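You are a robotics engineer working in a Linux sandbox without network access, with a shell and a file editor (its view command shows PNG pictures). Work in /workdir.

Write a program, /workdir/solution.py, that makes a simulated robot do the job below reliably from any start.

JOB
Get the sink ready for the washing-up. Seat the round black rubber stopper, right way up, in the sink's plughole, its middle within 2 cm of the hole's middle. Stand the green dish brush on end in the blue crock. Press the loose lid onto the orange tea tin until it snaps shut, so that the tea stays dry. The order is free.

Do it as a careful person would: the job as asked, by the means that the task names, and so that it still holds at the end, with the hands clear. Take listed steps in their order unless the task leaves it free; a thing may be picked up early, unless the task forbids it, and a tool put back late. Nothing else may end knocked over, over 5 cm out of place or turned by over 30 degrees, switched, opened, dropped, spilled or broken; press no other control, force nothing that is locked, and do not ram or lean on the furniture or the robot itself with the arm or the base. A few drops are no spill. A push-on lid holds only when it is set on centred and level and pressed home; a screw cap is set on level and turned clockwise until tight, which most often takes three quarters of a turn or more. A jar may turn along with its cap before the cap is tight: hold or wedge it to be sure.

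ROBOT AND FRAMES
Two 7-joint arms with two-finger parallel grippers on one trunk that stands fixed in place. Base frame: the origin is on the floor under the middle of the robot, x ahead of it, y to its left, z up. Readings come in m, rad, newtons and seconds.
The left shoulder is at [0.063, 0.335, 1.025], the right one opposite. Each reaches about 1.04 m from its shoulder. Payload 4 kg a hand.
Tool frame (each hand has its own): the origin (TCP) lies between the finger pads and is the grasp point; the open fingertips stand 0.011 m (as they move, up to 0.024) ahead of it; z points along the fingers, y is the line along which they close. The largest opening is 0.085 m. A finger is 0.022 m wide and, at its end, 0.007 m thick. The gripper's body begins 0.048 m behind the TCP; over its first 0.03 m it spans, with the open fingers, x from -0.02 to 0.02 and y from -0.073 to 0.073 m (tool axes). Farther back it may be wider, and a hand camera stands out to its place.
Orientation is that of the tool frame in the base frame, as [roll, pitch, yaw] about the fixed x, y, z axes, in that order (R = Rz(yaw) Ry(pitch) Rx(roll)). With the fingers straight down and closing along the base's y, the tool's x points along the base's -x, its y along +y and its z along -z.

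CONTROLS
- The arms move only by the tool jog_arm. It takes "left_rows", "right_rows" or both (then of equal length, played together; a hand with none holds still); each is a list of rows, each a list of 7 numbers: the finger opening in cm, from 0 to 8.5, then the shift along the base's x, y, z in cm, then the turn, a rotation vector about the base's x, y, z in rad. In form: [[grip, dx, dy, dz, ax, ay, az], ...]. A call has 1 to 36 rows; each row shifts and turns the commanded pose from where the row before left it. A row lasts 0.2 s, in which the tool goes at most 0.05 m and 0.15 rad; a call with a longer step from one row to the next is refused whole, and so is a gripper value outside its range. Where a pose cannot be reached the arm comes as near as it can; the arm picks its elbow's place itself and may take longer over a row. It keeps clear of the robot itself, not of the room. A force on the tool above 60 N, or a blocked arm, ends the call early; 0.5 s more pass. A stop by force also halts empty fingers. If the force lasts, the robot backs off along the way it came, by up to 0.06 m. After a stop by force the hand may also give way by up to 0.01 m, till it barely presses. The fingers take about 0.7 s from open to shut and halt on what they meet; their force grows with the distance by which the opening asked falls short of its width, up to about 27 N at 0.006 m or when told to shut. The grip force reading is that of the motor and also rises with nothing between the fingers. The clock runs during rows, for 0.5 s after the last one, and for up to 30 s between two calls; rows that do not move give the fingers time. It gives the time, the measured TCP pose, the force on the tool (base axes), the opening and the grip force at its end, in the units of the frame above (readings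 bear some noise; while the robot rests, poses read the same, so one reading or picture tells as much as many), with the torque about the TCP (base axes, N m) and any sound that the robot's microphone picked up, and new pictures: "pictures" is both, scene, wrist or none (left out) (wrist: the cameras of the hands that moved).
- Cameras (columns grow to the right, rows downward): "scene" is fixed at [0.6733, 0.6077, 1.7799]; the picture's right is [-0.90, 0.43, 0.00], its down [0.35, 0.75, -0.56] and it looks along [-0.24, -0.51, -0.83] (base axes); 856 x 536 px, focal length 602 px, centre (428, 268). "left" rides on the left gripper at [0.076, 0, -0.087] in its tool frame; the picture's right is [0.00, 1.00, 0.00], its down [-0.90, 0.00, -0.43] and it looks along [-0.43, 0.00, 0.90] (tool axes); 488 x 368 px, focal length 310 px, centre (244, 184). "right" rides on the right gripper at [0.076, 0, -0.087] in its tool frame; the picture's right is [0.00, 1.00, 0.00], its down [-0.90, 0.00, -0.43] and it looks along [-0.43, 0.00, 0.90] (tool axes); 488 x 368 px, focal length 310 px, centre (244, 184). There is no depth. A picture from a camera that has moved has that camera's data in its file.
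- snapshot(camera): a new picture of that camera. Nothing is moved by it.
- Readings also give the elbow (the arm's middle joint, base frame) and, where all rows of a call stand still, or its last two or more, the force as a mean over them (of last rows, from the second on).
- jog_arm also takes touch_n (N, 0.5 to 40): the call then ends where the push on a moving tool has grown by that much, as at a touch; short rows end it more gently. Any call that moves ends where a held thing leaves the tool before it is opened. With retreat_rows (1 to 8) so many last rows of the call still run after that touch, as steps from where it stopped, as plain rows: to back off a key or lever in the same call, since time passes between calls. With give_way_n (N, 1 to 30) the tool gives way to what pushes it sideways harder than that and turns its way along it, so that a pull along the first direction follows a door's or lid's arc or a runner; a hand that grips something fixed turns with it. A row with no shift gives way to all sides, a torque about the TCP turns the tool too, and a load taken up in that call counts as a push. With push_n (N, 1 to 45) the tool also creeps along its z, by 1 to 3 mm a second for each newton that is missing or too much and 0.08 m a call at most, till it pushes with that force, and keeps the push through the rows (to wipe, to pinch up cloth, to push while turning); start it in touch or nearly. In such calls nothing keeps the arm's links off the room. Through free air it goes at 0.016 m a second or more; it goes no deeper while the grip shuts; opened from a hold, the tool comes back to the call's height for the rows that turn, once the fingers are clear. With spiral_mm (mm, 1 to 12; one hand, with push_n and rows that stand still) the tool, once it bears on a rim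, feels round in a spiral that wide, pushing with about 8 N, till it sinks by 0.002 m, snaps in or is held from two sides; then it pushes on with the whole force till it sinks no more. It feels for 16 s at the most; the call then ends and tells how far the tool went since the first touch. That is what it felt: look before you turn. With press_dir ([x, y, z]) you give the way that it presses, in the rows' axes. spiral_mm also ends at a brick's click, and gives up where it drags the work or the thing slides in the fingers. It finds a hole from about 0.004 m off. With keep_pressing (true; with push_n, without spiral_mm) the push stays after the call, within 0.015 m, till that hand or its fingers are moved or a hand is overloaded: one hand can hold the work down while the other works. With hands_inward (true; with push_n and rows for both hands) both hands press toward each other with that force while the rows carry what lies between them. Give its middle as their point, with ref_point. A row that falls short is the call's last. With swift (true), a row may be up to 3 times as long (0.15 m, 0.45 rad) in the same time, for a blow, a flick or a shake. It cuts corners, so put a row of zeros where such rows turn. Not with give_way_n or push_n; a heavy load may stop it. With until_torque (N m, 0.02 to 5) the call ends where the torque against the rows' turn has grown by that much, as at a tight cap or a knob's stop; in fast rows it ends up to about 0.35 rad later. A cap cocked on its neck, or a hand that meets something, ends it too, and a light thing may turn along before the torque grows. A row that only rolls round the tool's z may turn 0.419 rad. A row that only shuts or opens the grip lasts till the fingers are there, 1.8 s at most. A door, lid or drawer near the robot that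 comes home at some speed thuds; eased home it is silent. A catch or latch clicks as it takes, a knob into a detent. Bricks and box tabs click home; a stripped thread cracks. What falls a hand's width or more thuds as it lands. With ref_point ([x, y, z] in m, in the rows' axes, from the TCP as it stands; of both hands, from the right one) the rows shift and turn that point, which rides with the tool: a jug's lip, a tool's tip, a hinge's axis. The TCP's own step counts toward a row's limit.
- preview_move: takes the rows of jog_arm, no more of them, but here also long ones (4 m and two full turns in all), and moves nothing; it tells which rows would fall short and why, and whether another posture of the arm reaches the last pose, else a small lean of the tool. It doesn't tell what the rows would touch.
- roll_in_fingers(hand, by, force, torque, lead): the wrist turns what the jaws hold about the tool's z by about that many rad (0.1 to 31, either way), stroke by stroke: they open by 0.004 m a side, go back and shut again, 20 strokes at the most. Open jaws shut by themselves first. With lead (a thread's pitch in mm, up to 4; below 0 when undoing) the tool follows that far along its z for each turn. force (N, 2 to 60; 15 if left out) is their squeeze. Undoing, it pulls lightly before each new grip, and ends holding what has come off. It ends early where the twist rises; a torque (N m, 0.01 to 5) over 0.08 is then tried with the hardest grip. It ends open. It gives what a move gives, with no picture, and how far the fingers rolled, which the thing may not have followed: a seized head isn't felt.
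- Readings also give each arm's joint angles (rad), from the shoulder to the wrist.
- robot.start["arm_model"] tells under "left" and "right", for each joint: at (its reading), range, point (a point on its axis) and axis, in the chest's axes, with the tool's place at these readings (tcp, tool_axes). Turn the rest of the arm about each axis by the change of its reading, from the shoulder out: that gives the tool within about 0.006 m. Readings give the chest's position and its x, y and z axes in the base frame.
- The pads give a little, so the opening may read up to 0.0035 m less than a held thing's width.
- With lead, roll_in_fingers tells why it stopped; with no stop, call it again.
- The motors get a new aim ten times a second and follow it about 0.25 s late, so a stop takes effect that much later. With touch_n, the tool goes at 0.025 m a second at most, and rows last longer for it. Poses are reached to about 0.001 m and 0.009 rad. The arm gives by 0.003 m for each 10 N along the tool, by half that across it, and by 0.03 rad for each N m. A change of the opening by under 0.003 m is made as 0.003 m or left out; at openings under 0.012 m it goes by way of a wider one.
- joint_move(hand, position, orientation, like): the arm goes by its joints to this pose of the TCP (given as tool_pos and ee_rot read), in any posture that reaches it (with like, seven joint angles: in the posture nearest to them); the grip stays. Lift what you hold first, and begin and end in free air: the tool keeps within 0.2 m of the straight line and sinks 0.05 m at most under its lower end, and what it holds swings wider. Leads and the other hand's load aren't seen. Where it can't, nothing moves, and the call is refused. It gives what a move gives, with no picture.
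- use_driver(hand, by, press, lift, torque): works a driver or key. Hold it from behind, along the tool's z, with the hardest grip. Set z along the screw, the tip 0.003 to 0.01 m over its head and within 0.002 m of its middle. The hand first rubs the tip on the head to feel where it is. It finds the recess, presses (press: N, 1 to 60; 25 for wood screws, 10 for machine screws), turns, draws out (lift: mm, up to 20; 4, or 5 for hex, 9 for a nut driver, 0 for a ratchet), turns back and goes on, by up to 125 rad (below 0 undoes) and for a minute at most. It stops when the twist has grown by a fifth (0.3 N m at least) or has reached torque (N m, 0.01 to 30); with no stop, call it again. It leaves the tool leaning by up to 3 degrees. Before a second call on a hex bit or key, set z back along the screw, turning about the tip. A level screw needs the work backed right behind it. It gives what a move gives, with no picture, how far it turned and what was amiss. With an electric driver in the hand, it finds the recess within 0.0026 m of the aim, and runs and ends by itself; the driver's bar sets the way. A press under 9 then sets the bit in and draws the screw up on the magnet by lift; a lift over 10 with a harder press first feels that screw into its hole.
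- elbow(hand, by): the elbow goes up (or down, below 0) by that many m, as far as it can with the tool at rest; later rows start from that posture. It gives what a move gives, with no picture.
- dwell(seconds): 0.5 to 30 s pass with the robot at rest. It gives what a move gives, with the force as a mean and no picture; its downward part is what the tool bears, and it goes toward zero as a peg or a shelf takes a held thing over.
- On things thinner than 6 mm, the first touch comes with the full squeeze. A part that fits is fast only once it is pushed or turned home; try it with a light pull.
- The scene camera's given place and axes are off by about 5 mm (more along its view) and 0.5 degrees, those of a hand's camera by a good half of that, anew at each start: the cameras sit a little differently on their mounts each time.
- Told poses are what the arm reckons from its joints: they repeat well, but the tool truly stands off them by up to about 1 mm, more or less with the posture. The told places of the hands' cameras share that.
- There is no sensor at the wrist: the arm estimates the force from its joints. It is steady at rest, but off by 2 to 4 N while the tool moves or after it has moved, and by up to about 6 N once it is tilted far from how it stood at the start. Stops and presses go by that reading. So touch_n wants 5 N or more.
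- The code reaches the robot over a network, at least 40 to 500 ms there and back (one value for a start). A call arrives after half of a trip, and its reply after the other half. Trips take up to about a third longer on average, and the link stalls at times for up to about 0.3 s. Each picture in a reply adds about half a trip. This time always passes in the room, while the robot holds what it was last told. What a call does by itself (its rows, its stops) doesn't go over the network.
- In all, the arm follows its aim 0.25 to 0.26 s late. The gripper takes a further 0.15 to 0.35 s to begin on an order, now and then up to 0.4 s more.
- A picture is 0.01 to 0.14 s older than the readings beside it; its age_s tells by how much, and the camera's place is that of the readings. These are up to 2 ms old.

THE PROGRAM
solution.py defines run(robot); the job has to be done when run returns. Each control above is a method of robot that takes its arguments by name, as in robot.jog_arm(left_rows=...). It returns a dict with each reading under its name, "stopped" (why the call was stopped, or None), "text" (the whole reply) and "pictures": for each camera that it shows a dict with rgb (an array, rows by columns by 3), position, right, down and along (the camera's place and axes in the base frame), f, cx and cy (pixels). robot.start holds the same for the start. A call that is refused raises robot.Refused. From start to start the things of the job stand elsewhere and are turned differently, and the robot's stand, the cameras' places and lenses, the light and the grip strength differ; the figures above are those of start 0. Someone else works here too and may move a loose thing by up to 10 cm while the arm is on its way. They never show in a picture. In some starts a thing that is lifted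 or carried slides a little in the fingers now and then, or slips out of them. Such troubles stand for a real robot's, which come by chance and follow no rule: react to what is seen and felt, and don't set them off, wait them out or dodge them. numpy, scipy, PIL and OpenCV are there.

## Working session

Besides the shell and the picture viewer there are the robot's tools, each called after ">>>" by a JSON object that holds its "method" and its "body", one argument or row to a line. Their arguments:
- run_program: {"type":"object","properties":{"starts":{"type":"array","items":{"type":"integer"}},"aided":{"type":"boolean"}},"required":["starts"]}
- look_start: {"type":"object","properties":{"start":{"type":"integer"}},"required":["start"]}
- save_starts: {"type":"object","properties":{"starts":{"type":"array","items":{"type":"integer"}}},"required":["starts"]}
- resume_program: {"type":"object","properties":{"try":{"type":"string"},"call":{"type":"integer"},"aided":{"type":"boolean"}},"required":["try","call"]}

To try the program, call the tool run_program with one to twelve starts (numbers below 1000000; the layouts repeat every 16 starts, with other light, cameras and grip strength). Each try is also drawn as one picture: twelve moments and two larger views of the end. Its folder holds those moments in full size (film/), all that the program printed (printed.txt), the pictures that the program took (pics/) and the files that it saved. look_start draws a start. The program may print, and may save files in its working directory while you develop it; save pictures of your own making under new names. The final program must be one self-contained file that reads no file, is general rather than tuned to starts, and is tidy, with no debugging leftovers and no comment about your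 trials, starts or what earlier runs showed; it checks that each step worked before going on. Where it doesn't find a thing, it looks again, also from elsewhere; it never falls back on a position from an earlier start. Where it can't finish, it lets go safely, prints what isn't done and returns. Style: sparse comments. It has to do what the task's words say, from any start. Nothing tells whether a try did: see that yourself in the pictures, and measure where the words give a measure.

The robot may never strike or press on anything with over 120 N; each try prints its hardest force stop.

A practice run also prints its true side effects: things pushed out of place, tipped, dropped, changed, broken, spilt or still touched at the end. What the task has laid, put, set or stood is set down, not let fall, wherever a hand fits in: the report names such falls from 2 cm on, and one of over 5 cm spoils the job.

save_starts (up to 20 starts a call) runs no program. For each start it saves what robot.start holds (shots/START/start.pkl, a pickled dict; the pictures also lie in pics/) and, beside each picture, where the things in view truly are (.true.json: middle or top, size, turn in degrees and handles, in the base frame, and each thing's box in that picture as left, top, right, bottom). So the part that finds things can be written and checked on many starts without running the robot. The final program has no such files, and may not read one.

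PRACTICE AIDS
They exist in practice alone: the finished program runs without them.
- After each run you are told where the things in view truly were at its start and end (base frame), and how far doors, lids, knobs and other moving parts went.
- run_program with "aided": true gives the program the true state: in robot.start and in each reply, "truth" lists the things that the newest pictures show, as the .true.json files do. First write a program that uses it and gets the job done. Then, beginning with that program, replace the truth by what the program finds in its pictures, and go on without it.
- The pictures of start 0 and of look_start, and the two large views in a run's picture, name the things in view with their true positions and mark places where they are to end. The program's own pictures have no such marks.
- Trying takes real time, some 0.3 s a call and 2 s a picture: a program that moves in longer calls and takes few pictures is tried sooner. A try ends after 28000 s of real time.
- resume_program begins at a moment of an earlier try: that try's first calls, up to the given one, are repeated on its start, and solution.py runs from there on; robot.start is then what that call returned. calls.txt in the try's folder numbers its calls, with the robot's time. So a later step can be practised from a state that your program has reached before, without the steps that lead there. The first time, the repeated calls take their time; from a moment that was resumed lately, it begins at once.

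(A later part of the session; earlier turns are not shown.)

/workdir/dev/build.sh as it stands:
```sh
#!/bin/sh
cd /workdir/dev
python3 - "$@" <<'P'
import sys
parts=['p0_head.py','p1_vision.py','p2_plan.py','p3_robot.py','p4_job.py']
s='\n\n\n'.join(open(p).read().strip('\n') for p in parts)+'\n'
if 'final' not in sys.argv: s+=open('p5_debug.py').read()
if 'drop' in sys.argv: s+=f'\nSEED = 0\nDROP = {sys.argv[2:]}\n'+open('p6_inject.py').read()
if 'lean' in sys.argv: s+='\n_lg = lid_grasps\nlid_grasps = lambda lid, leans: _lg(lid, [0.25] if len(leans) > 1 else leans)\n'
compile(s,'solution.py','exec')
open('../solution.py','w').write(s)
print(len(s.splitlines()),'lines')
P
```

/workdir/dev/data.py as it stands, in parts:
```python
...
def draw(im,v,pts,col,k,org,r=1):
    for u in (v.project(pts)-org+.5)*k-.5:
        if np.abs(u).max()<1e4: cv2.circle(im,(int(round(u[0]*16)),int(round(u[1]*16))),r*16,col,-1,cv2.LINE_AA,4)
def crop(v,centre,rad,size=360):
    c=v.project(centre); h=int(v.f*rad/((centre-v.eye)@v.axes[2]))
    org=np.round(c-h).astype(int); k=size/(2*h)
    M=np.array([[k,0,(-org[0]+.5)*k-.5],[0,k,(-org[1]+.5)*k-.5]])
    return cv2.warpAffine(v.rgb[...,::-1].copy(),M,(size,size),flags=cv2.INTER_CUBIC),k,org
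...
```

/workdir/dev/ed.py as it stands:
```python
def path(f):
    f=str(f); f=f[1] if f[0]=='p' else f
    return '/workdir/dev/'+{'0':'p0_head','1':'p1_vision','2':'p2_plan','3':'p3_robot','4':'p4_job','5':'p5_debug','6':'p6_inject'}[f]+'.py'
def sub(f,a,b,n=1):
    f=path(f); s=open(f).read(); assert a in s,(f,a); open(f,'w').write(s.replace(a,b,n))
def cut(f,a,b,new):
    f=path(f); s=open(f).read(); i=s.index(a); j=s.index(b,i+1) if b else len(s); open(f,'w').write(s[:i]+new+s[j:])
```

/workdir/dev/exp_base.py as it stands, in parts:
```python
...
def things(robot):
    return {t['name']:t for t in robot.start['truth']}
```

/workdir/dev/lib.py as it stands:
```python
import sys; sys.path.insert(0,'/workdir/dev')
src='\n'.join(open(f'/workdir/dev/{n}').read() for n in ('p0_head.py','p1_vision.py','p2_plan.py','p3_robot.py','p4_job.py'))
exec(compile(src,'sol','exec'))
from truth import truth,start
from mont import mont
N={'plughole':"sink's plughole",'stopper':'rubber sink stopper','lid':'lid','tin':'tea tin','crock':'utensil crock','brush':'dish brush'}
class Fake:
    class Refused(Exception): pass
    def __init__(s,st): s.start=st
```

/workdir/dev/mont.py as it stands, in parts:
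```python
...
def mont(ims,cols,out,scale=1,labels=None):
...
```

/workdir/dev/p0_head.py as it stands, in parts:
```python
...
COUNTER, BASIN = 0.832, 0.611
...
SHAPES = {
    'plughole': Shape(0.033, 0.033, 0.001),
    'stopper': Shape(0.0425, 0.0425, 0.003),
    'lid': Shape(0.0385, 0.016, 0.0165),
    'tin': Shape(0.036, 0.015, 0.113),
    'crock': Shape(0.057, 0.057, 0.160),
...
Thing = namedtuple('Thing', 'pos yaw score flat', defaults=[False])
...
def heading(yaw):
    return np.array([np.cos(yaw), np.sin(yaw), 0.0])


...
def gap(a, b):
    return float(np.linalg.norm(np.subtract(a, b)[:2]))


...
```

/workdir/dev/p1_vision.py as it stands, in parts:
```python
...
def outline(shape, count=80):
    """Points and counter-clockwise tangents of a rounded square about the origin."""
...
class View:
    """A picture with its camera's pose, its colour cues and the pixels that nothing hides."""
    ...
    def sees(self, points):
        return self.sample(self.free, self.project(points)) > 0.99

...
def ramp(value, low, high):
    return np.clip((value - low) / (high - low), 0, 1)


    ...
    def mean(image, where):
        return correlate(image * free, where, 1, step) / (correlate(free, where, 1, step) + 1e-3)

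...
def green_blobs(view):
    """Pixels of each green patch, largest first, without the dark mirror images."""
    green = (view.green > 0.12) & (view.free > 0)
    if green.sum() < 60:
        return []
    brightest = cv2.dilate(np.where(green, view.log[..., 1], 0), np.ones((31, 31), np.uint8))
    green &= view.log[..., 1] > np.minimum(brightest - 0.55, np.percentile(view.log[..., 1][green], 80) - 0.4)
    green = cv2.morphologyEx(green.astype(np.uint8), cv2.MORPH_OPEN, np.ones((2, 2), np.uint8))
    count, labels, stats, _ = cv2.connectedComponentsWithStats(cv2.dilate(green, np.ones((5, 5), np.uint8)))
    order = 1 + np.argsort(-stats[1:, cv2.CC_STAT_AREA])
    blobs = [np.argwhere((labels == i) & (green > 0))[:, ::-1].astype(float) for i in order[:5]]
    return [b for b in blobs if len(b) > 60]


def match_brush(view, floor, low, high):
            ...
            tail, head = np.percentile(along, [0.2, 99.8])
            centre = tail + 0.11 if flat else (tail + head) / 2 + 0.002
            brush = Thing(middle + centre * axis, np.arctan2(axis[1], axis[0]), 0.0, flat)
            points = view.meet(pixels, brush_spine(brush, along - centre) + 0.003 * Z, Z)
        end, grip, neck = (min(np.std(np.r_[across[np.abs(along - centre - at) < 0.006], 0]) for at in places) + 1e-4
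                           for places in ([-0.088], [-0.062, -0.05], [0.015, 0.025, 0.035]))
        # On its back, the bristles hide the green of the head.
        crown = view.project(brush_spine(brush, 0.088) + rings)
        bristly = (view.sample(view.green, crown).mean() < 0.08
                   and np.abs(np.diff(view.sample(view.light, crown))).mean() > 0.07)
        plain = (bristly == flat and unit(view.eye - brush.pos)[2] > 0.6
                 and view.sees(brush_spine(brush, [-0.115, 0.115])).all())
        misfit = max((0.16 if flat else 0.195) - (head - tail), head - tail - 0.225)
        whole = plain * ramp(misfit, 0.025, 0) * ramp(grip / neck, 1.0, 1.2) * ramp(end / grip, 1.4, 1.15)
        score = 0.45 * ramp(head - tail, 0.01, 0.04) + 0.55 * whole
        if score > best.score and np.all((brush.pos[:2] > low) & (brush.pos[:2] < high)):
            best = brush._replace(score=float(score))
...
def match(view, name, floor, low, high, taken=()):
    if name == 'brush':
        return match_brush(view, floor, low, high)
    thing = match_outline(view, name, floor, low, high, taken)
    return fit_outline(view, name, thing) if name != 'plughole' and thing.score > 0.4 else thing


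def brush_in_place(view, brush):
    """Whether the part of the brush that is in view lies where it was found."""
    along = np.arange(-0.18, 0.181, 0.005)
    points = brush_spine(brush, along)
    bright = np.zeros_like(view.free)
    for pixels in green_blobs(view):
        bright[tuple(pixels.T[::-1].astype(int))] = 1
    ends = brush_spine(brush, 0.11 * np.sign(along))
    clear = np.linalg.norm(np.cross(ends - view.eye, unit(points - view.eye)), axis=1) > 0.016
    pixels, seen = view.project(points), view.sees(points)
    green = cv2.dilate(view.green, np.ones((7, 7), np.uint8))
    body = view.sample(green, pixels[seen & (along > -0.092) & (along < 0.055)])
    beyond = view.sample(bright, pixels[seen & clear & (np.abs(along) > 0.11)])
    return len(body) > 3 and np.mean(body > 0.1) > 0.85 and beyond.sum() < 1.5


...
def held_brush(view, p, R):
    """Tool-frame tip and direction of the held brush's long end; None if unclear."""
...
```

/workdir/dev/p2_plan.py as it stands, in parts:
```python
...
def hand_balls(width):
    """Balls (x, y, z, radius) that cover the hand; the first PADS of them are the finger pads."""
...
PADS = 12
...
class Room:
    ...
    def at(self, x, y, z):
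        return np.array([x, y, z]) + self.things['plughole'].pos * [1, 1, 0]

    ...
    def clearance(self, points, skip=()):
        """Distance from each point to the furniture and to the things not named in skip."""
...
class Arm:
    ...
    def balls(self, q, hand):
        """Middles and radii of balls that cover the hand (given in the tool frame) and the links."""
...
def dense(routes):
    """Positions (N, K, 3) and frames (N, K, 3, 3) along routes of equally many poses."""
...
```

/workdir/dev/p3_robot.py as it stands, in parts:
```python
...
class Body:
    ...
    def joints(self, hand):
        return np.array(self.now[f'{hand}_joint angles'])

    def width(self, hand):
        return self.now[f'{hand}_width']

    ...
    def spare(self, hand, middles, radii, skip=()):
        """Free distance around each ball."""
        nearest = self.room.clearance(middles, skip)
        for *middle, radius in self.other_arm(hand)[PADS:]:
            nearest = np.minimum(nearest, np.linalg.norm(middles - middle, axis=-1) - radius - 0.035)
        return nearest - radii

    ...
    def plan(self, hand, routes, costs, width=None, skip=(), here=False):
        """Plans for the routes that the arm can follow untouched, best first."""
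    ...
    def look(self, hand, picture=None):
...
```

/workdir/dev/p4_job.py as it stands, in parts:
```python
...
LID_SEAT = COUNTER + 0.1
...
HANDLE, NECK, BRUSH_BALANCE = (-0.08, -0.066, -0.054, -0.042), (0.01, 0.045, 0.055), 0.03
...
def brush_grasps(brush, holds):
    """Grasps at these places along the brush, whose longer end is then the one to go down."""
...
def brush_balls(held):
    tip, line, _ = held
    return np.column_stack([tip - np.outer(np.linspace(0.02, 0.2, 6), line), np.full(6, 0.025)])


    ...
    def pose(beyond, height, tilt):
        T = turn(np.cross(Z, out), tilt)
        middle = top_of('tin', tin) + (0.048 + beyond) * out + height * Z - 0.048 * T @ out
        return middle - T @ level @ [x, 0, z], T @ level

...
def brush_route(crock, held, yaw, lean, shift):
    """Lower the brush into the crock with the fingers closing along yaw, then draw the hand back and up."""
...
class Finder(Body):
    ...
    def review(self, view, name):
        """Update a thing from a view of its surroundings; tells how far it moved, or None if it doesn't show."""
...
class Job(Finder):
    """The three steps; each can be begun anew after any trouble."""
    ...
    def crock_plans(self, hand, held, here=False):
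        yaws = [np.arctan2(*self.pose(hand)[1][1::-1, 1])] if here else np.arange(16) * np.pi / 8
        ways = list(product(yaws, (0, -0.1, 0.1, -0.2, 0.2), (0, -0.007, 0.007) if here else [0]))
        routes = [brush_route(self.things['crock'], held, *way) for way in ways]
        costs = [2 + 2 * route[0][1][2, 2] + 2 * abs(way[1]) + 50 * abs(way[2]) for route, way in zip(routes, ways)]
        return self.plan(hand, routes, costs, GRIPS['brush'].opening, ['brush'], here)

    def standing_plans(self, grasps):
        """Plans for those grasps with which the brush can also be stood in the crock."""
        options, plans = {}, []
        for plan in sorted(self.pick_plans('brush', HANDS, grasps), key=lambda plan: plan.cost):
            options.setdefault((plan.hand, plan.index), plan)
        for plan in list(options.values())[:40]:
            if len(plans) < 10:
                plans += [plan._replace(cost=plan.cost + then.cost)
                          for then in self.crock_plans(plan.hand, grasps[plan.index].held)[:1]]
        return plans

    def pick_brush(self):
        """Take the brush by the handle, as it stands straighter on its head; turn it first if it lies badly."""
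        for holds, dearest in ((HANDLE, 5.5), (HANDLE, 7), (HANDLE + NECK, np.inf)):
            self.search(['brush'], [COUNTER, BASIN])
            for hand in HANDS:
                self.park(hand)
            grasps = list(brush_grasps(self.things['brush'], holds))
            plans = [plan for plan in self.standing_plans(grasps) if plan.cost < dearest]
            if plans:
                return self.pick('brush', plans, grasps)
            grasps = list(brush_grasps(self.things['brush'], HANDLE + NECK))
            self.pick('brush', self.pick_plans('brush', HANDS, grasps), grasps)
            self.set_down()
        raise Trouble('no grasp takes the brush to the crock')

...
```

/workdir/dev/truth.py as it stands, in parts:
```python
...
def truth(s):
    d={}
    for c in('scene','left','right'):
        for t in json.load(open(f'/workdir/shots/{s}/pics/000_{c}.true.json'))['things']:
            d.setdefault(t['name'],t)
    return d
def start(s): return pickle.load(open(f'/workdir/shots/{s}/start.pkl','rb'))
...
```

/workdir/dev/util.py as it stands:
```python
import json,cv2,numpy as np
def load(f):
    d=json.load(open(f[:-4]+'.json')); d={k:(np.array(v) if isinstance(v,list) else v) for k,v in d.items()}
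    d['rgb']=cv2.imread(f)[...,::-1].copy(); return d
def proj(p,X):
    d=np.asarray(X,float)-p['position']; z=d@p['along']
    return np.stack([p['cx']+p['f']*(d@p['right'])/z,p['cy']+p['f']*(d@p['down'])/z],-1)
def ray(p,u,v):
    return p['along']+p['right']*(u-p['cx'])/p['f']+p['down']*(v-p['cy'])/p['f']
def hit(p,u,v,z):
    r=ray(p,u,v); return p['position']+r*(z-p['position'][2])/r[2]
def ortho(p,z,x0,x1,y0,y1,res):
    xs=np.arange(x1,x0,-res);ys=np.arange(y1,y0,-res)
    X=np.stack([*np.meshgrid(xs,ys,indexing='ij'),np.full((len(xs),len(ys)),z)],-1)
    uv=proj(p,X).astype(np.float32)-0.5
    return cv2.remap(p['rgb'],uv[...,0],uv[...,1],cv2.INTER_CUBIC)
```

```bash
cd /workdir/dev; python3 - <<'E'
from ed import *
sub(1,'green = (view.green > 0.12)','green = (view.green > 0.07)')
sub(1,'crown).mean() < 0.08','crown).mean() < 0.05')
sub(1,'np.mean(body > 0.1)','np.mean(body > 0.06)')
E
timeout 200 python3 r128.py | cut -c1-20; cd ..; sed -n '70,200p' runs/032_start134/calls.txt | awk '{printf "%s:%s ", $1,substr($4,1,2)}'; ls runs/032_start134/pics/*.png | xargs -n1 basename | tr '\n' ' '
```

```text
008_left 1.0 [(2797.
129_left 0.92 [(3948
137_left 0.82 [(2695
139_left 1.0 [(3918.
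141_left 0.45 [(1786
70:jo 71:jo 72:jo 73:jo 74:jo 75:jo 76:sn 77:jo 78:jo 79:jo 80:jo 81:sn 82:jo 83:jo 84:sn 85:jo 86:jo 87:jo 88:jo 89:jo 90:jo 91:jo 92:jo 93:jo 94:jo 95:jo 96:jo 97:jo 98:jo 99:jo 100:jo 101:jo 102:sn 103:jo 104:jo 105:jo 106:jo 107:jo 108:sn 109:jo 110:jo 111:sn 112:jo 113:jo 114:jo 115:jo 116:jo 117:jo 118:jo 119:jo 120:jo 121:jo 122:jo 123:jo 124:jo 125:jo 126:sn 127:jo 128:jo 129:jo 130:jo 131:jo 132:jo 133:jo 134:jo 135:jo 136:jo 137:jo 138:jo 139:jo 140:jo 141:jo 142:jo 143:jo 144:sn 145:jo 146:jo 147:jo 148:jo 149:sn 150:jo 151:jo 152:sn 153:jo 154:jo 155:jo 156:jo 157:jo 158:jo 159:jo 160:jo 161:jo 162:jo 163:jo 164:jo 165:jo 166:sn 167:jo 168:jo 169:jo 170:jo 171:jo 172:jo 173:jo 174:jo 175:jo 176:jo 177:jo 178:jo 179:jo 180:jo 181:jo 182:jo 183:sn 184:jo 185:jo 186:jo 187:jo 188:jo 189:sn 190:jo 191:jo 192:sn 193:jo 194:jo 195:jo 196:jo 197:jo 198:jo 199:jo 200:jo 000_left.png 000_right.png 000_scene.png 002_right.png 008_left.png 010_left.png 013_left.png 016_left.png 018_right.png 030_right.png 048_right.png 057_left.png 064_left.png 067_left.png 077_left.png 087_left.png 098_left.png 104_left.png 108_left.png 129_left.png 136_right.png 140_right.png 157_left.png 177_left.png 183_right.png 186_right.png 201_left.png 220_left.png 227_right.png 230_right.png 246_left.png 250_left.png 255_left.png 
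```

View /workdir/runs/032_start134/film.png

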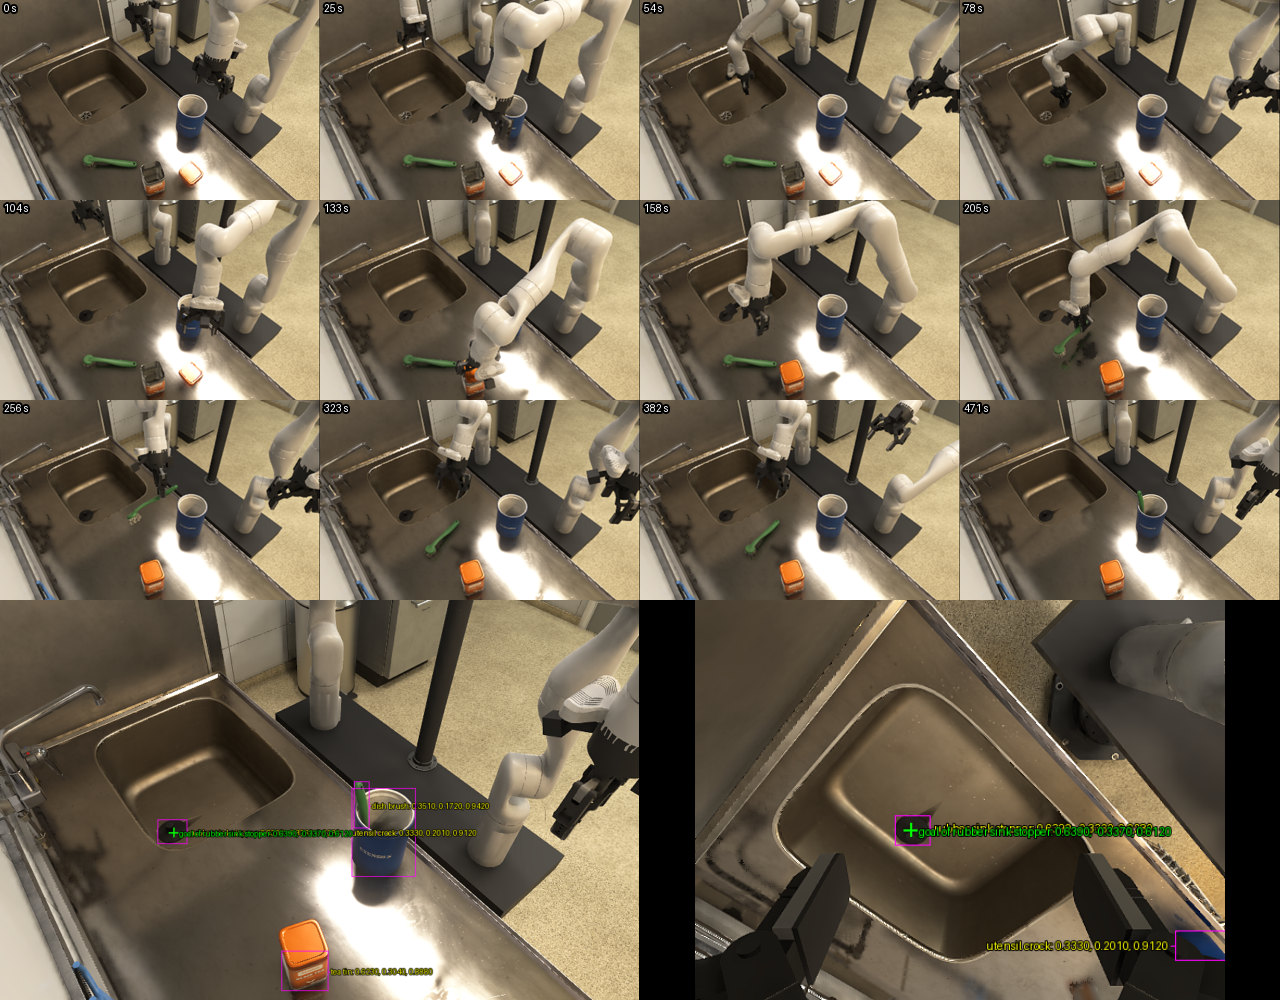

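```bash
cd /workdir; cat > solution.py <<'E'
import pickle
def run(robot):
    pickle.dump({k: v for k, v in robot.start.items() if k != 'pictures'}, open('now.pkl', 'wb'))
    o = robot.snapshot(camera='left')
    pickle.dump(o, open('snap.pkl', 'wb'))
    print([(t['name'], t.get('centre'), t['yaw'], t['tilt']) for t in o['truth']])
E
```

```text
(no output)
```

>>> {"method": "save_starts", "body": {
  "starts": [134]
}}

```text
shots/134: start.pkl, pics/000_scene.true.json, pics/000_right.true.json, pics/000_left.true.json
```

>>> {"method": "resume_program", "body": {
  "try": "032_start134",
  "call": 125,
  "aided": true
}}

```text
start 134: the program crashed; ended at 270 s after 1 calls; force stops 0; side effects: brush is still touched; picture: runs/034_start134/film.png
truly, at the start (base frame, m): rubber sink stopper middle [0.42, -0.22, 0.627], turned -90.0 degrees; sink's plughole top [0.639, -0.337, 0.612], turned -90.0 degrees; dish brush middle [0.711, 0.132, 0.851], turned -42.0 degrees; utensil crock middle [0.333, 0.201, 0.912], turned 124.0 degrees; tea tin middle [0.621, 0.308, 0.888], turned 161.0 degrees; lid middle [0.48, 0.37, 0.841], turned -90.0 degrees
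truly, at the end (base frame, m): rubber sink stopper middle [0.639, -0.336, 0.628], turned 165.0 degrees; sink's plughole top [0.639, -0.337, 0.612], turned -90.0 degrees; dish brush middle [0.332, 0.212, 1.143], turned -88.0 degrees; utensil crock middle [0.333, 0.201, 0.912], turned 124.0 degrees; tea tin middle [0.623, 0.304, 0.888], turned 161.0 degrees; lid middle [0.623, 0.304, 0.939], turned -109.0 degrees
truly, parts that move: tap spout turns from 0 (shut) to -50 (open) degrees: 0 at the start, 0 to 0 on the way, 0 at the end; tap lever turns from 0 (shut) to 36 (open) degrees: -0 at the start, -0 to -0 on the way, -0 at the end; tap heat collar turns from 0 (shut) to 40 (open) degrees: 0 at the start, 0 to 0 on the way, 0 at the end
Traceback (most recent call last):
  File "solution.py", line 6, in run
    print([(t['name'], t.get('centre'), t['yaw'], t['tilt']) for t in o['truth']])
                                                  ~^^^^^^^^
KeyError: 'tilt'
```

```bash
cd /workdir; sh dev/build.sh final; ls -d runs/03[3-9]*; ls runs/03[3-9]*_start134
```

```text
1370 lines
runs/034_start134
calls.txt
film
film.png
now.pkl
pics
printed.txt
snap.pkl
solution.py
```

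```bash
cd /workdir/dev; head -3 ../solution.py; wc -l ../solution.py; cat > r134.py <<'E'
from lib import *
import pickle
D='/workdir/runs/034_start134/'
now=pickle.load(open(D+'now.pkl','rb')); snap=pickle.load(open(D+'snap.pkl','rb'))
job=Job(Fake(start(134))); job.now=now
T=lambda x,y,z,yaw=0: Thing(np.array([x,y,z]),np.radians(yaw),1.0)
job.things.update(plughole=T(.639,-.337,BASIN),stopper=T(.639,-.337,BASIN),crock=T(.333,.201,COUNTER),tin=T(.623,.304,COUNTER,161),lid=T(.623,.304,LID_SEAT,161))
hand='right'; p,R=job.pose(hand); print(p,R.round(2),job.joints(hand),job.width(hand))
job.grip[hand]=0; job.load[hand]=np.zeros((1,4))
view=job.look('left',snap['pictures']['left'])
seen=held_brush(view,p,R); print('seen',seen and [np.round(s,4) for s in seen], seen and np.linalg.norm(seen[0]))
print('crock',job.review(view,'crock'),job.things['crock'])
print([ (t['centre'],t['yaw'],t['tilt'],t['foot_top_z']) for t in snap['truth'] if 'brush' in t['name']])
gs=list(brush_grasps(T(.5,.1,COUNTER),HANDLE))
d=[np.linalg.norm(np.abs(g.held[0])-np.abs(seen[0]))+0.05*np.linalg.norm(np.abs(g.held[1])-np.abs(seen[1]))+(np.sign(g.held[0][0])!=np.sign(seen[0][0])) for g in gs]
g=gs[int(np.argmin(d))]; print('nearest grasp',g.held.round(4))
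for label,held in (('planned',g.held),('seen',np.array([*seen,g.held[2]]))):
    job.load[hand]=brush_balls(held)
    print(label,len(job.crock_plans(hand,held,here=True)),len(job.crock_plans(hand,held)))
    yaw=np.arctan2(*R[1::-1,1]); balls=hand_balls(.045)
    for lean in (0,-.1,.1,-.2,.2):
        out=[]
        for sh in (0,-.007,.007,-.014,.014):
            P,RR=dense([brush_route(job.things['crock'],held,yaw,lean,sh)])
            s=job.spare(hand,P[:,:,None]+balls[:,:3]@RR.swapaxes(-1,-2),balls[:,3],['brush'])[0]
            k=np.unravel_index(s.argmin(),s.shape); out.append(f'{1000*s.min():.0f}@{k[0]},{k[1]}')
        print('  ',lean,out)
E
timeout 200 python3 r134.py
```

```text
"""Get the sink ready: stopper in the plughole, lid on the tea tin, brush in the crock."""
from collections import namedtuple
from contextlib import suppress
1370 ../solution.py
[0.3306 0.2088 1.1966] [[ 0.01 -1.   -0.  ]
 [-0.6  -0.    0.8 ]
 [-0.8  -0.01 -0.6 ]] [ 0.977  0.208  0.201  1.541 -0.902  0.857 -1.936] 0.0248
seen [array([ 0.1321, -0.    ,  0.0781]), array([ 0.9199, -0.    ,  0.392 ])] 0.15345401748854992
crock 0.0031279695373936933 Thing(pos=array([0.33612674, 0.20091247, 0.832     ]), yaw=np.float64(0.0), score=0.9232568740844727, flat=False)
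[([0.332, 0.212, 1.143], -88.0, 85, [1.032, 1.255])]
nearest grasp [[ 0.1364  0.      0.078 ]
 [ 0.9038  0.      0.4279]
 [-0.0062  0.      0.0102]]
planned 7 55
   0 ['-2@5,13', '0@5,13', '-3@5,13', '0@5,5', '-3@5,13']
   -0.1 ['-4@5,5', '-5@5,4', '-3@5,15', '-5@5,4', '-7@5,13']
   0.1 ['1@5,13', '1@5,13', '1@5,13', '2@5,13', '2@5,15']
   -0.2 ['-5@5,4', '-5@5,3', '-5@5,4', '-5@5,3', '-5@5,5']
   0.2 ['4@5,15', '4@5,15', '5@5,13', '4@5,13', '1@5,6']
seen 1 0
   0 ['-3@5,13', '-5@5,5', '-7@5,15', '-5@5,4', '-9@5,13']
   -0.1 ['-5@5,4', '-5@5,4', '-5@5,5', '-5@5,3', '-5@6,3']
   0.1 ['-4@5,13', '-3@5,13', '-4@5,13', '-1@5,11', '-4@5,13']
   -0.2 ['-5@5,0', '-5@5,0', '-5@5,1', '-4@5,0', '-5@5,4']
   0.2 ['-0@5,13', '-0@5,13', '0@5,13', '-0@5,13', '1@5,13']
```

```bash
cd /workdir/dev; cat > tm.py <<'E'
from lib import *
import multiprocessing as mp
cv2.setNumThreads(1)
def one(s):
    T=truth(s); out=[]
    th=lambda n,z: Thing(np.array([*T[N[n]].get('centre',T[N[n]].get('top'))[:2],z]),np.radians(T[N[n]]['yaw']),1.0)
    for relaid in (0,1):
        for margin in (0,.008):
            job=Job(Fake(start(s)))
            job.things.update(plughole=th('plughole',BASIN),crock=th('crock',COUNTER),tin=th('tin',COUNTER),brush=th('brush',COUNTER))
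            if relaid:
                c=[Thing(job.room.at(x,y,COUNTER),0.0,1.0) for x in np.arange(-.24,.1,.05) for y in np.arange(.4,.9,.05)]
                b=job.things.pop('brush'); span=np.outer(np.linspace(-.16,.11,8),heading(0))
                job.things['brush']=min(c,key=lambda e:5*ramp(job.room.clearance(e.pos+span+.14*Z).min(),.14,.06)+3*gap(e.pos,b.pos))
            job.other_arm=lambda hand,loaded=True: np.tile([0,0,3,.01],(PADS+1,1))
            cp=job.crock_plans
            job.crock_plans=lambda hand,held,here=False: cp(hand,held-np.outer([margin,0,0],held[1]),here)
            gs=list(brush_grasps(job.things['brush'],HANDLE))
            pl=sorted(job.standing_plans(gs),key=lambda p:p.cost)
            out.append(f"{pl[0].cost:.1f}/{1000*np.linalg.norm(gs[pl[0].index].held[0]):.0f}/{pl[0].hand[0]}" if pl else 'none')
    return s,out
for r in mp.Pool(2).imap(one,range(16)): print(r,flush=True)
E
timeout 560 python3 tm.py
```

```text
(0, ['5.7/203/r', '5.7/203/r', '3.8/160/l', '4.7/160/l'])
(1, ['5.1/157/r', '5.2/170/r', '3.5/160/r', '3.8/183/r'])
(2, ['none', 'none', '3.4/170/r', '4.0/170/r'])
(3, ['3.5/160/l', '4.2/160/l', '3.8/170/l', '4.4/170/l'])
(4, ['none', 'none', '4.0/180/l', '4.5/194/l'])
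(5, ['none', 'none', '4.6/180/l', '4.7/194/l'])
(6, ['5.8/167/l', '6.1/177/l', '3.9/157/r', '3.9/170/r'])
(7, ['8.0/188/l', '8.5/188/l', '3.7/160/r', '3.9/174/r'])
(8, ['3.5/160/l', '4.1/183/l', '3.8/160/r', '4.1/174/r'])
(9, ['7.1/174/l', '8.4/188/l', '4.3/180/l', '4.7/194/l'])
(10, ['5.9/160/l', '6.1/173/l', '4.1/180/l', '4.5/194/l'])
(11, ['none', 'none', '4.2/170/l', '4.7/170/l'])
(12, ['6.6/188/l', '7.0/188/l', '4.1/160/l', '4.7/170/l'])
(13, ['5.7/173/l', '6.2/173/l', '3.9/157/r', '4.2/180/r'])
(14, ['3.7/170/r', '4.2/170/r', '5.1/180/l', '5.2/194/l'])
(15, ['4.1/157/r', '4.4/170/r', '4.6/180/l', '4.9/194/l'])
```

```bash
cd /workdir/dev; python3 - <<'E'
from ed import *
sub(4,'''        """Plans for those grasps with which the brush can also be stood in the crock."""''',
'''        """Plans for those grasps with which the brush can also be stood in the crock, with some length to spare."""''')
sub(4,'''                plans += [plan._replace(cost=plan.cost + then.cost)
                          for then in self.crock_plans(plan.hand, grasps[plan.index].held)[:1]]
''','''                tip, line, bulge = grasps[plan.index].held
                plans += [plan._replace(cost=plan.cost + then.cost)
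                          for then in self.crock_plans(plan.hand, (tip - 0.006 * line, line, bulge))[:1]]
''')
sub(4,"((HANDLE, 5.5), (HANDLE, 7), (HANDLE + NECK, np.inf))","((HANDLE, 5.8), (HANDLE, 7.3), (HANDLE + NECK, np.inf))")
E
cd ..; sh dev/build.sh final; awk 'length>120' solution.py; cp solution.py dev/final_v4.py
```

```text
1371 lines
```

>>> {"method": "run_program", "body": {
  "starts": [135,136,137,138,140,141,142,143,144,145,146,150]
}}

```text
start 135: the program ran to its end; ended at 301 s after 137 calls; force stops 0; side effects: none; picture: runs/035_start135/film.png
truly, at the start (base frame, m): rubber sink stopper middle [0.42, -0.27, 0.627], turned -90.0 degrees; sink's plughole top [0.639, -0.387, 0.612], turned -90.0 degrees; dish brush middle [0.739, 0.231, 0.851], turned 129.0 degrees; utensil crock middle [0.425, -0.034, 0.912], turned -50.0 degrees; tea tin middle [0.642, 0.077, 0.888], turned 86.0 degrees; lid middle [0.48, 0.32, 0.841], turned -90.0 degrees
truly, at the end (base frame, m): rubber sink stopper middle [0.64, -0.387, 0.629], turned 136.0 degrees; sink's plughole top [0.639, -0.387, 0.612], turned -90.0 degrees; dish brush middle [0.431, -0.069, 0.942], turned 89.0 degrees; utensil crock middle [0.425, -0.034, 0.912], turned -50.0 degrees; tea tin middle [0.638, 0.073, 0.888], turned 86.0 degrees
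truly, parts that move: tap spout turns from 0 (shut) to -50 (open) degrees: 0 at the start, 0 to 0 on the way, 0 at the end; tap lever turns from 0 (shut) to 36 (open) degrees: -0 at the start, -0 to -0 on the way, -0 at the end; tap heat collar turns from 0 (shut) to 40 (open) degrees: 0 at the start, 0 to 0 on the way, 0 at the end

start 136: the program ran to its end; ended at 289 s after 125 calls; force stops 0; side effects: none; picture: runs/035_start136/film.png
truly, at the start (base frame, m): rubber sink stopper middle [0.42, -0.27, 0.627], turned -90.0 degrees; sink's plughole top [0.639, -0.387, 0.612], turned -90.0 degrees; dish brush middle [0.795, 0.223, 0.851], turned -39.0 degrees; utensil crock middle [0.367, 0.005, 0.912], turned -93.0 degrees; tea tin middle [0.35, 0.131, 0.888], turned 96.0 degrees; lid middle [0.48, 0.32, 0.841], turned -90.0 degrees
truly, at the end (base frame, m): rubber sink stopper middle [0.642, -0.383, 0.627], turned 91.0 degrees; sink's plughole top [0.639, -0.387, 0.612], turned -90.0 degrees; dish brush middle [0.374, 0.029, 0.938], turned -114.0 degrees; utensil crock middle [0.367, 0.005, 0.912], turned -93.0 degrees; tea tin middle [0.347, 0.128, 0.888], turned 97.0 degrees
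truly, parts that move: tap spout turns from 0 (shut) to -50 (open) degrees: 0 at the start, 0 to 0 on the way, 0 at the end; tap lever turns from 0 (shut) to 36 (open) degrees: -0 at the start, -0 to -0 on the way, -0 at the end
Trying again: the stopper is not where it was

start 137: the program ran to its end; ended at 358 s after 144 calls; force stops 0; side effects: none; picture: runs/035_start137/film.png
truly, at the start (base frame, m): rubber sink stopper middle [0.42, -0.22, 0.627], turned -90.0 degrees; sink's plughole top [0.639, -0.337, 0.612], turned -90.0 degrees; dish brush middle [0.688, 0.318, 0.851], turned 166.0 degrees; utensil crock middle [0.502, 0.142, 0.912], turned 48.0 degrees; tea tin middle [0.327, 0.313, 0.888], turned 46.0 degrees; lid middle [0.48, 0.37, 0.841], turned -90.0 degrees
truly, at the end (base frame, m): rubber sink stopper middle [0.639, -0.338, 0.628], turned 120.0 degrees; sink's plughole top [0.639, -0.337, 0.612], turned -90.0 degrees; dish brush middle [0.488, 0.174, 0.942], turned -74.0 degrees; utensil crock middle [0.502, 0.142, 0.912], turned 48.0 degrees; tea tin middle [0.323, 0.313, 0.888], turned 46.0 degrees; lid middle [0.323, 0.313, 0.939], turned -44.0 degrees
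truly, parts that move: tap spout turns from 0 (shut) to -50 (open) degrees: 0 at the start, 0 to 0 on the way, 0 at the end; tap lever turns from 0 (shut) to 36 (open) degrees: -0 at the start, -0 to -0 on the way, -0 at the end; tap heat collar turns from 0 (shut) to 40 (open) degrees: 0 at the start, 0 to 0 on the way, 0 at the end

start 138: the program ran to its end; ended at 352 s after 153 calls; force stops 0; side effects: none; picture: runs/035_start138/film.png
truly, at the start (base frame, m): rubber sink stopper middle [0.646, -0.278, 0.627], turned -8.0 degrees; sink's plughole top [0.639, -0.387, 0.612], turned -90.0 degrees; dish brush middle [0.765, 0.113, 0.851], turned -102.0 degrees; utensil crock middle [0.365, -0.07, 0.912], turned 142.0 degrees; tea tin middle [0.367, 0.218, 0.888], turned -62.0 degrees; lid middle [0.48, 0.32, 0.841], turned -90.0 degrees
truly, at the end (base frame, m): rubber sink stopper middle [0.64, -0.385, 0.628], turned -8.0 degrees; sink's plughole top [0.639, -0.387, 0.612], turned -90.0 degrees; dish brush middle [0.334, -0.053, 0.943], turned -23.0 degrees; utensil crock middle [0.365, -0.07, 0.912], turned 142.0 degrees; tea tin middle [0.369, 0.221, 0.888], turned -62.0 degrees; lid middle [0.369, 0.221, 0.939], turned -62.0 degrees
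truly, parts that move: tap spout turns from 0 (shut) to -50 (open) degrees: 0 at the start, 0 to 0 on the way, 0 at the end; tap lever turns from 0 (shut) to 36 (open) degrees: -0 at the start, -0 to -0 on the way, -0 at the end
Trying again: the brush is not where it was

start 140: the program ran to its end; ended at 381 s after 152 calls; force stops 0; side effects: none; picture: runs/035_start140/film.png
truly, at the start (base frame, m): rubber sink stopper middle [0.42, -0.22, 0.627], turned -90.0 degrees; sink's plughole top [0.639, -0.337, 0.612], turned -90.0 degrees; dish brush middle [0.598, 0.19, 0.851], turned 178.0 degrees; utensil crock middle [0.382, 0.196, 0.912], turned -123.0 degrees; tea tin middle [0.359, 0.41, 0.888], turned -128.0 degrees; lid middle [0.48, 0.37, 0.841], turned -90.0 degrees
truly, at the end (base frame, m): rubber sink stopper middle [0.637, -0.338, 0.63], turned -164.0 degrees; sink's plughole top [0.639, -0.337, 0.612], turned -90.0 degrees; dish brush middle [0.38, 0.16, 0.943], turned 84.0 degrees; utensil crock middle [0.382, 0.196, 0.912], turned -123.0 degrees; tea tin middle [0.358, 0.413, 0.888], turned -128.0 degrees; lid middle [0.358, 0.413, 0.939], turned -128.0 degrees
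truly, parts that move: tap spout turns from 0 (shut) to -50 (open) degrees: 0 at the start, 0 to 0 on the way, 0 at the end; tap lever turns from 0 (shut) to 36 (open) degrees: -0 at the start, -0 to -0 on the way, -0 at the end; tap heat collar turns from 0 (shut) to 40 (open) degrees: 0 at the start, 0 to 0 on the way, 0 at the end

start 141: the program ran to its end; ended at 423 s after 193 calls; force stops 0; side effects: none; picture: runs/035_start141/film.png
truly, at the start (base frame, m): rubber sink stopper middle [0.47, -0.27, 0.627], turned -90.0 degrees; sink's plughole top [0.689, -0.387, 0.612], turned -90.0 degrees; dish brush middle [0.782, 0.002, 0.851], turned -100.0 degrees; utensil crock middle [0.425, 0.142, 0.912], turned -66.0 degrees; tea tin middle [0.65, 0.392, 0.888], turned 98.0 degrees; lid middle [0.53, 0.32, 0.841], turned -90.0 degrees
truly, at the end (base frame, m): rubber sink stopper middle [0.687, -0.389, 0.629], turned 165.0 degrees; sink's plughole top [0.689, -0.387, 0.612], turned -90.0 degrees; dish brush middle [0.392, 0.133, 0.942], turned 21.0 degrees; utensil crock middle [0.425, 0.142, 0.912], turned -66.0 degrees; tea tin middle [0.653, 0.39, 0.888], turned 99.0 degrees
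truly, parts that move: tap spout turns from 0 (shut) to -50 (open) degrees: 0 at the start, 0 to 0 on the way, 0 at the end; tap lever turns from 0 (shut) to 36 (open) degrees: -0 at the start, -0 to -0 on the way, -0 at the end; tap heat collar turns from 0 (shut) to 40 (open) degrees: 0 at the start, 0 to 0 on the way, 0 at the end
Trying again: the brush is not where it was

start 142: the program ran to its end; ended at 240 s after 107 calls; force stops 0; side effects: none; picture: runs/035_start142/film.png
truly, at the start (base frame, m): rubber sink stopper middle [0.42, -0.22, 0.627], turned -90.0 degrees; sink's plughole top [0.639, -0.337, 0.612], turned -90.0 degrees; dish brush middle [0.772, -0.037, 0.851], turned 12.0 degrees; utensil crock middle [0.361, 0.148, 0.912], turned 35.0 degrees; tea tin middle [0.318, 0.308, 0.888], turned 23.0 degrees
truly, at the end (base frame, m): rubber sink stopper middle [0.64, -0.336, 0.628], turned 15.0 degrees; sink's plughole top [0.639, -0.337, 0.612], turned -90.0 degrees; dish brush middle [0.361, 0.111, 0.943], turned 90.0 degrees; utensil crock middle [0.361, 0.148, 0.912], turned 35.0 degrees; tea tin middle [0.315, 0.31, 0.888], turned 24.0 degrees; lid middle [0.315, 0.31, 0.939], turned -66.0 degrees
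truly, parts that move: tap spout turns from 0 (shut) to -50 (open) degrees: 0 at the start, 0 to 0 on the way, 0 at the end; tap lever turns from 0 (shut) to 36 (open) degrees: -0 at the start, -0 to -0 on the way, -0 at the end; tap heat collar turns from 0 (shut) to 40 (open) degrees: 0 at the start, 0 to 0 on the way, 0 at the end

start 143: the program ran to its end; ended at 253 s after 113 calls; force stops 0; side effects: none; picture: runs/035_start143/film.png
truly, at the start (base frame, m): rubber sink stopper middle [0.37, -0.17, 0.627], turned -90.0 degrees; sink's plughole top [0.589, -0.287, 0.612], turned -90.0 degrees; dish brush middle [0.555, 0.05, 0.851], turned 88.0 degrees; utensil crock middle [0.396, 0.212, 0.912], turned -159.0 degrees; tea tin middle [0.473, 0.525, 0.888], turned -50.0 degrees
truly, at the end (base frame, m): rubber sink stopper middle [0.591, -0.287, 0.628], turned 135.0 degrees; sink's plughole top [0.589, -0.287, 0.612], turned -90.0 degrees; dish brush middle [0.379, 0.181, 0.943], turned 54.0 degrees; utensil crock middle [0.396, 0.212, 0.912], turned -159.0 degrees; tea tin middle [0.469, 0.524, 0.888], turned -49.0 degrees; lid middle [0.469, 0.524, 0.939], turned -49.0 degrees
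truly, parts that move: tap spout turns from 0 (shut) to -50 (open) degrees: 0 at the start, 0 to 0 on the way, 0 at the end; tap lever turns from 0 (shut) to 36 (open) degrees: -0 at the start, -0 to -0 on the way, -0 at the end; tap heat collar turns from 0 (shut) to 40 (open) degrees: 0 at the start, 0 to 0 on the way, 0 at the end

start 144: the program ran to its end; ended at 348 s after 124 calls; force stops 0; side effects: none; picture: runs/035_start144/film.png
truly, at the start (base frame, m): rubber sink stopper middle [0.47, -0.22, 0.627], turned -90.0 degrees; sink's plughole top [0.689, -0.337, 0.612], turned -90.0 degrees; dish brush middle [0.699, 0.24, 0.851], turned 76.0 degrees; utensil crock middle [0.377, 0.115, 0.912], turned -161.0 degrees; tea tin middle [0.591, 0.207, 0.888], turned 90.0 degrees; lid middle [0.53, 0.37, 0.841], turned -90.0 degrees
truly, at the end (base frame, m): rubber sink stopper middle [0.693, -0.333, 0.627], turned 165.0 degrees; sink's plughole top [0.689, -0.337, 0.612], turned -90.0 degrees; dish brush middle [0.395, 0.085, 0.942], turned 112.0 degrees; utensil crock middle [0.377, 0.115, 0.912], turned -161.0 degrees; tea tin middle [0.587, 0.204, 0.888], turned 91.0 degrees
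truly, parts that move: tap spout turns from 0 (shut) to -50 (open) degrees: 0 at the start, 0 to 0 on the way, 0 at the end; tap lever turns from 0 (shut) to 36 (open) degrees: -0 at the start, -0 to -0 on the way, -0 at the end; tap heat collar turns from 0 (shut) to 40 (open) degrees: 0 at the start, 0 to 0 on the way, 0 at the end
Trying again: the stopper is not where it was

start 145: the program ran to its end; ended at 257 s after 117 calls; force stops 0; side effects: none; picture: runs/035_start145/film.png
truly, at the start (base frame, m): rubber sink stopper middle [0.42, -0.22, 0.627], turned -90.0 degrees; sink's plughole top [0.639, -0.337, 0.612], turned -90.0 degrees; dish brush middle [0.702, 0.18, 0.851], turned 13.0 degrees; utensil crock middle [0.619, 0.011, 0.912], turned 1.0 degrees; tea tin middle [0.619, 0.414, 0.888], turned 104.0 degrees
truly, at the end (base frame, m): rubber sink stopper middle [0.641, -0.336, 0.627], turned 45.0 degrees; sink's plughole top [0.639, -0.337, 0.612], turned -90.0 degrees; dish brush middle [0.597, 0.038, 0.942], turned -52.0 degrees; utensil crock middle [0.619, 0.011, 0.912], turned 1.0 degrees; tea tin middle [0.62, 0.417, 0.888], turned 104.0 degrees
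truly, parts that move: tap spout turns from 0 (shut) to -50 (open) degrees: 0 at the start, 0 to 0 on the way, 0 at the end; tap lever turns from 0 (shut) to 36 (open) degrees: -0 at the start, -0 to -0 on the way, -0 at the end; tap heat collar turns from 0 (shut) to 40 (open) degrees: 0 at the start, 0 to 0 on the way, 0 at the end

start 146: the program ran to its end; ended at 332 s after 155 calls; force stops 0; side effects: none; picture: runs/035_start146/film.png
truly, at the start (base frame, m): rubber sink stopper middle [0.42, -0.17, 0.627], turned -90.0 degrees; sink's plughole top [0.639, -0.287, 0.612], turned -90.0 degrees; dish brush middle [0.857, 0.199, 0.851], turned -130.0 degrees; utensil crock middle [0.361, 0.287, 0.912], turned -100.0 degrees; tea tin middle [0.616, 0.35, 0.888], turned -74.0 degrees
truly, at the end (base frame, m): rubber sink stopper middle [0.642, -0.288, 0.627], turned -165.0 degrees; sink's plughole top [0.639, -0.287, 0.612], turned -90.0 degrees; dish brush middle [0.358, 0.315, 0.939], turned -85.0 degrees; utensil crock middle [0.361, 0.287, 0.912], turned -100.0 degrees; tea tin middle [0.62, 0.348, 0.888], turned -74.0 degrees
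truly, parts that move: tap spout turns from 0 (shut) to -50 (open) degrees: 0 at the start, 0 to 0 on the way, 0 at the end; tap lever turns from 0 (shut) to 36 (open) degrees: -0 at the start, -0 to -0 on the way, -0 at the end; tap heat collar turns from 0 (shut) to 40 (open) degrees: 0 at the start, 0 to 0 on the way, 0 at the end
Trying again: the brush is not where it was

start 150: the program ran to its end; ended at 344 s after 147 calls; force stops 0; side effects: none; picture: runs/035_start150/film.png
truly, at the start (base frame, m): rubber sink stopper middle [0.42, -0.22, 0.627], turned -90.0 degrees; sink's plughole top [0.639, -0.337, 0.612], turned -90.0 degrees; dish brush middle [0.711, 0.132, 0.851], turned -42.0 degrees; utensil crock middle [0.333, 0.201, 0.912], turned 124.0 degrees; tea tin middle [0.621, 0.308, 0.888], turned 161.0 degrees
truly, at the end (base frame, m): rubber sink stopper middle [0.626, -0.327, 0.627], turned 135.0 degrees; sink's plughole top [0.639, -0.337, 0.612], turned -90.0 degrees; dish brush middle [0.327, 0.165, 0.943], turned 83.0 degrees; utensil crock middle [0.333, 0.201, 0.912], turned 124.0 degrees; tea tin middle [0.623, 0.304, 0.888], turned 162.0 degrees
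truly, parts that move: tap spout turns from 0 (shut) to -50 (open) degrees: 0 at the start, 0 to 0 on the way, 0 at the end; tap lever turns from 0 (shut) to 36 (open) degrees: -0 at the start, -0 to -0 on the way, -0 at the end; tap heat collar turns from 0 (shut) to 40 (open) degrees: 0 at the start, 0 to 0 on the way, 0 at the end
```

```bash
cd /workdir/dev; cat > h1.py <<'E'
from data import *
ims=[];lab=[]
for D,s in (('035_start150',150),('018_start91',91),('035_start144',144)):
    T=np.array(truth(s%16)["sink's plughole"]['top'])
    fs=[f for f in sorted(glob.glob(f'/workdir/runs/{D}/pics/*right.png'))]
    k=0
    for f in fs:
        p=load(f); v=View(p); v.rgb=p['rgb']
        if not v.sees(T[None])[0] or k>=4: continue
        t=match(v,'plughole',BASIN,(0.35,-0.7),(0.9,-0.05))
        im,kk,org=crop(v,T,0.075,330)
        draw(im,v,outline(SHAPES['plughole'],24)[0]+T,(0,255,0),kk,org)
        draw(im,v,outline(SHAPES['plughole'],24)[0]+t.pos,(0,0,255),kk,org)
        ims.append(im); lab.append(f"{s} {f[-13:-10]} {t.score:.2f} {np.round(1000*(t.pos-T)[:2])}"); k+=1
        print(lab[-1],np.round(v.eye,2))
    while k<4: ims.append(np.zeros((330,330,3),np.uint8)); lab.append(''); k+=1
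mont(ims,4,'/workdir/view/m.png',1,lab)
E
timeout 200 python3 h1.py && echo ok
```

```text
150 000 0.75 [-13.  11.] [ 0.28 -0.11  1.27]
150 002 0.90 [7. 5.] [ 0.47 -0.25  1.15]
150 008 0.74 [-15.   5.] [ 0.5  -0.2   1.16]
150 022 0.79 [-15.   3.] [ 0.47 -0.25  1.14]
91 000 0.75 [-3. -7.] [ 0.3  -0.02  1.32]
91 007 0.91 [7. 1.] [ 0.55 -0.33  1.16]
91 009 0.86 [-5.  7.] [ 0.5  -0.2   1.16]
91 012 0.85 [7. 3.] [ 0.48 -0.43  1.16]
144 000 0.74 [ -1. -11.] [ 0.3  -0.06  1.27]
144 007 0.91 [5. 7.] [ 0.55 -0.33  1.16]
144 015 0.92 [7. 7.] [ 0.53 -0.26  1.14]
144 035 0.77 [ 5. -3.] [ 0.46 -0.32  1.14]
ok
```

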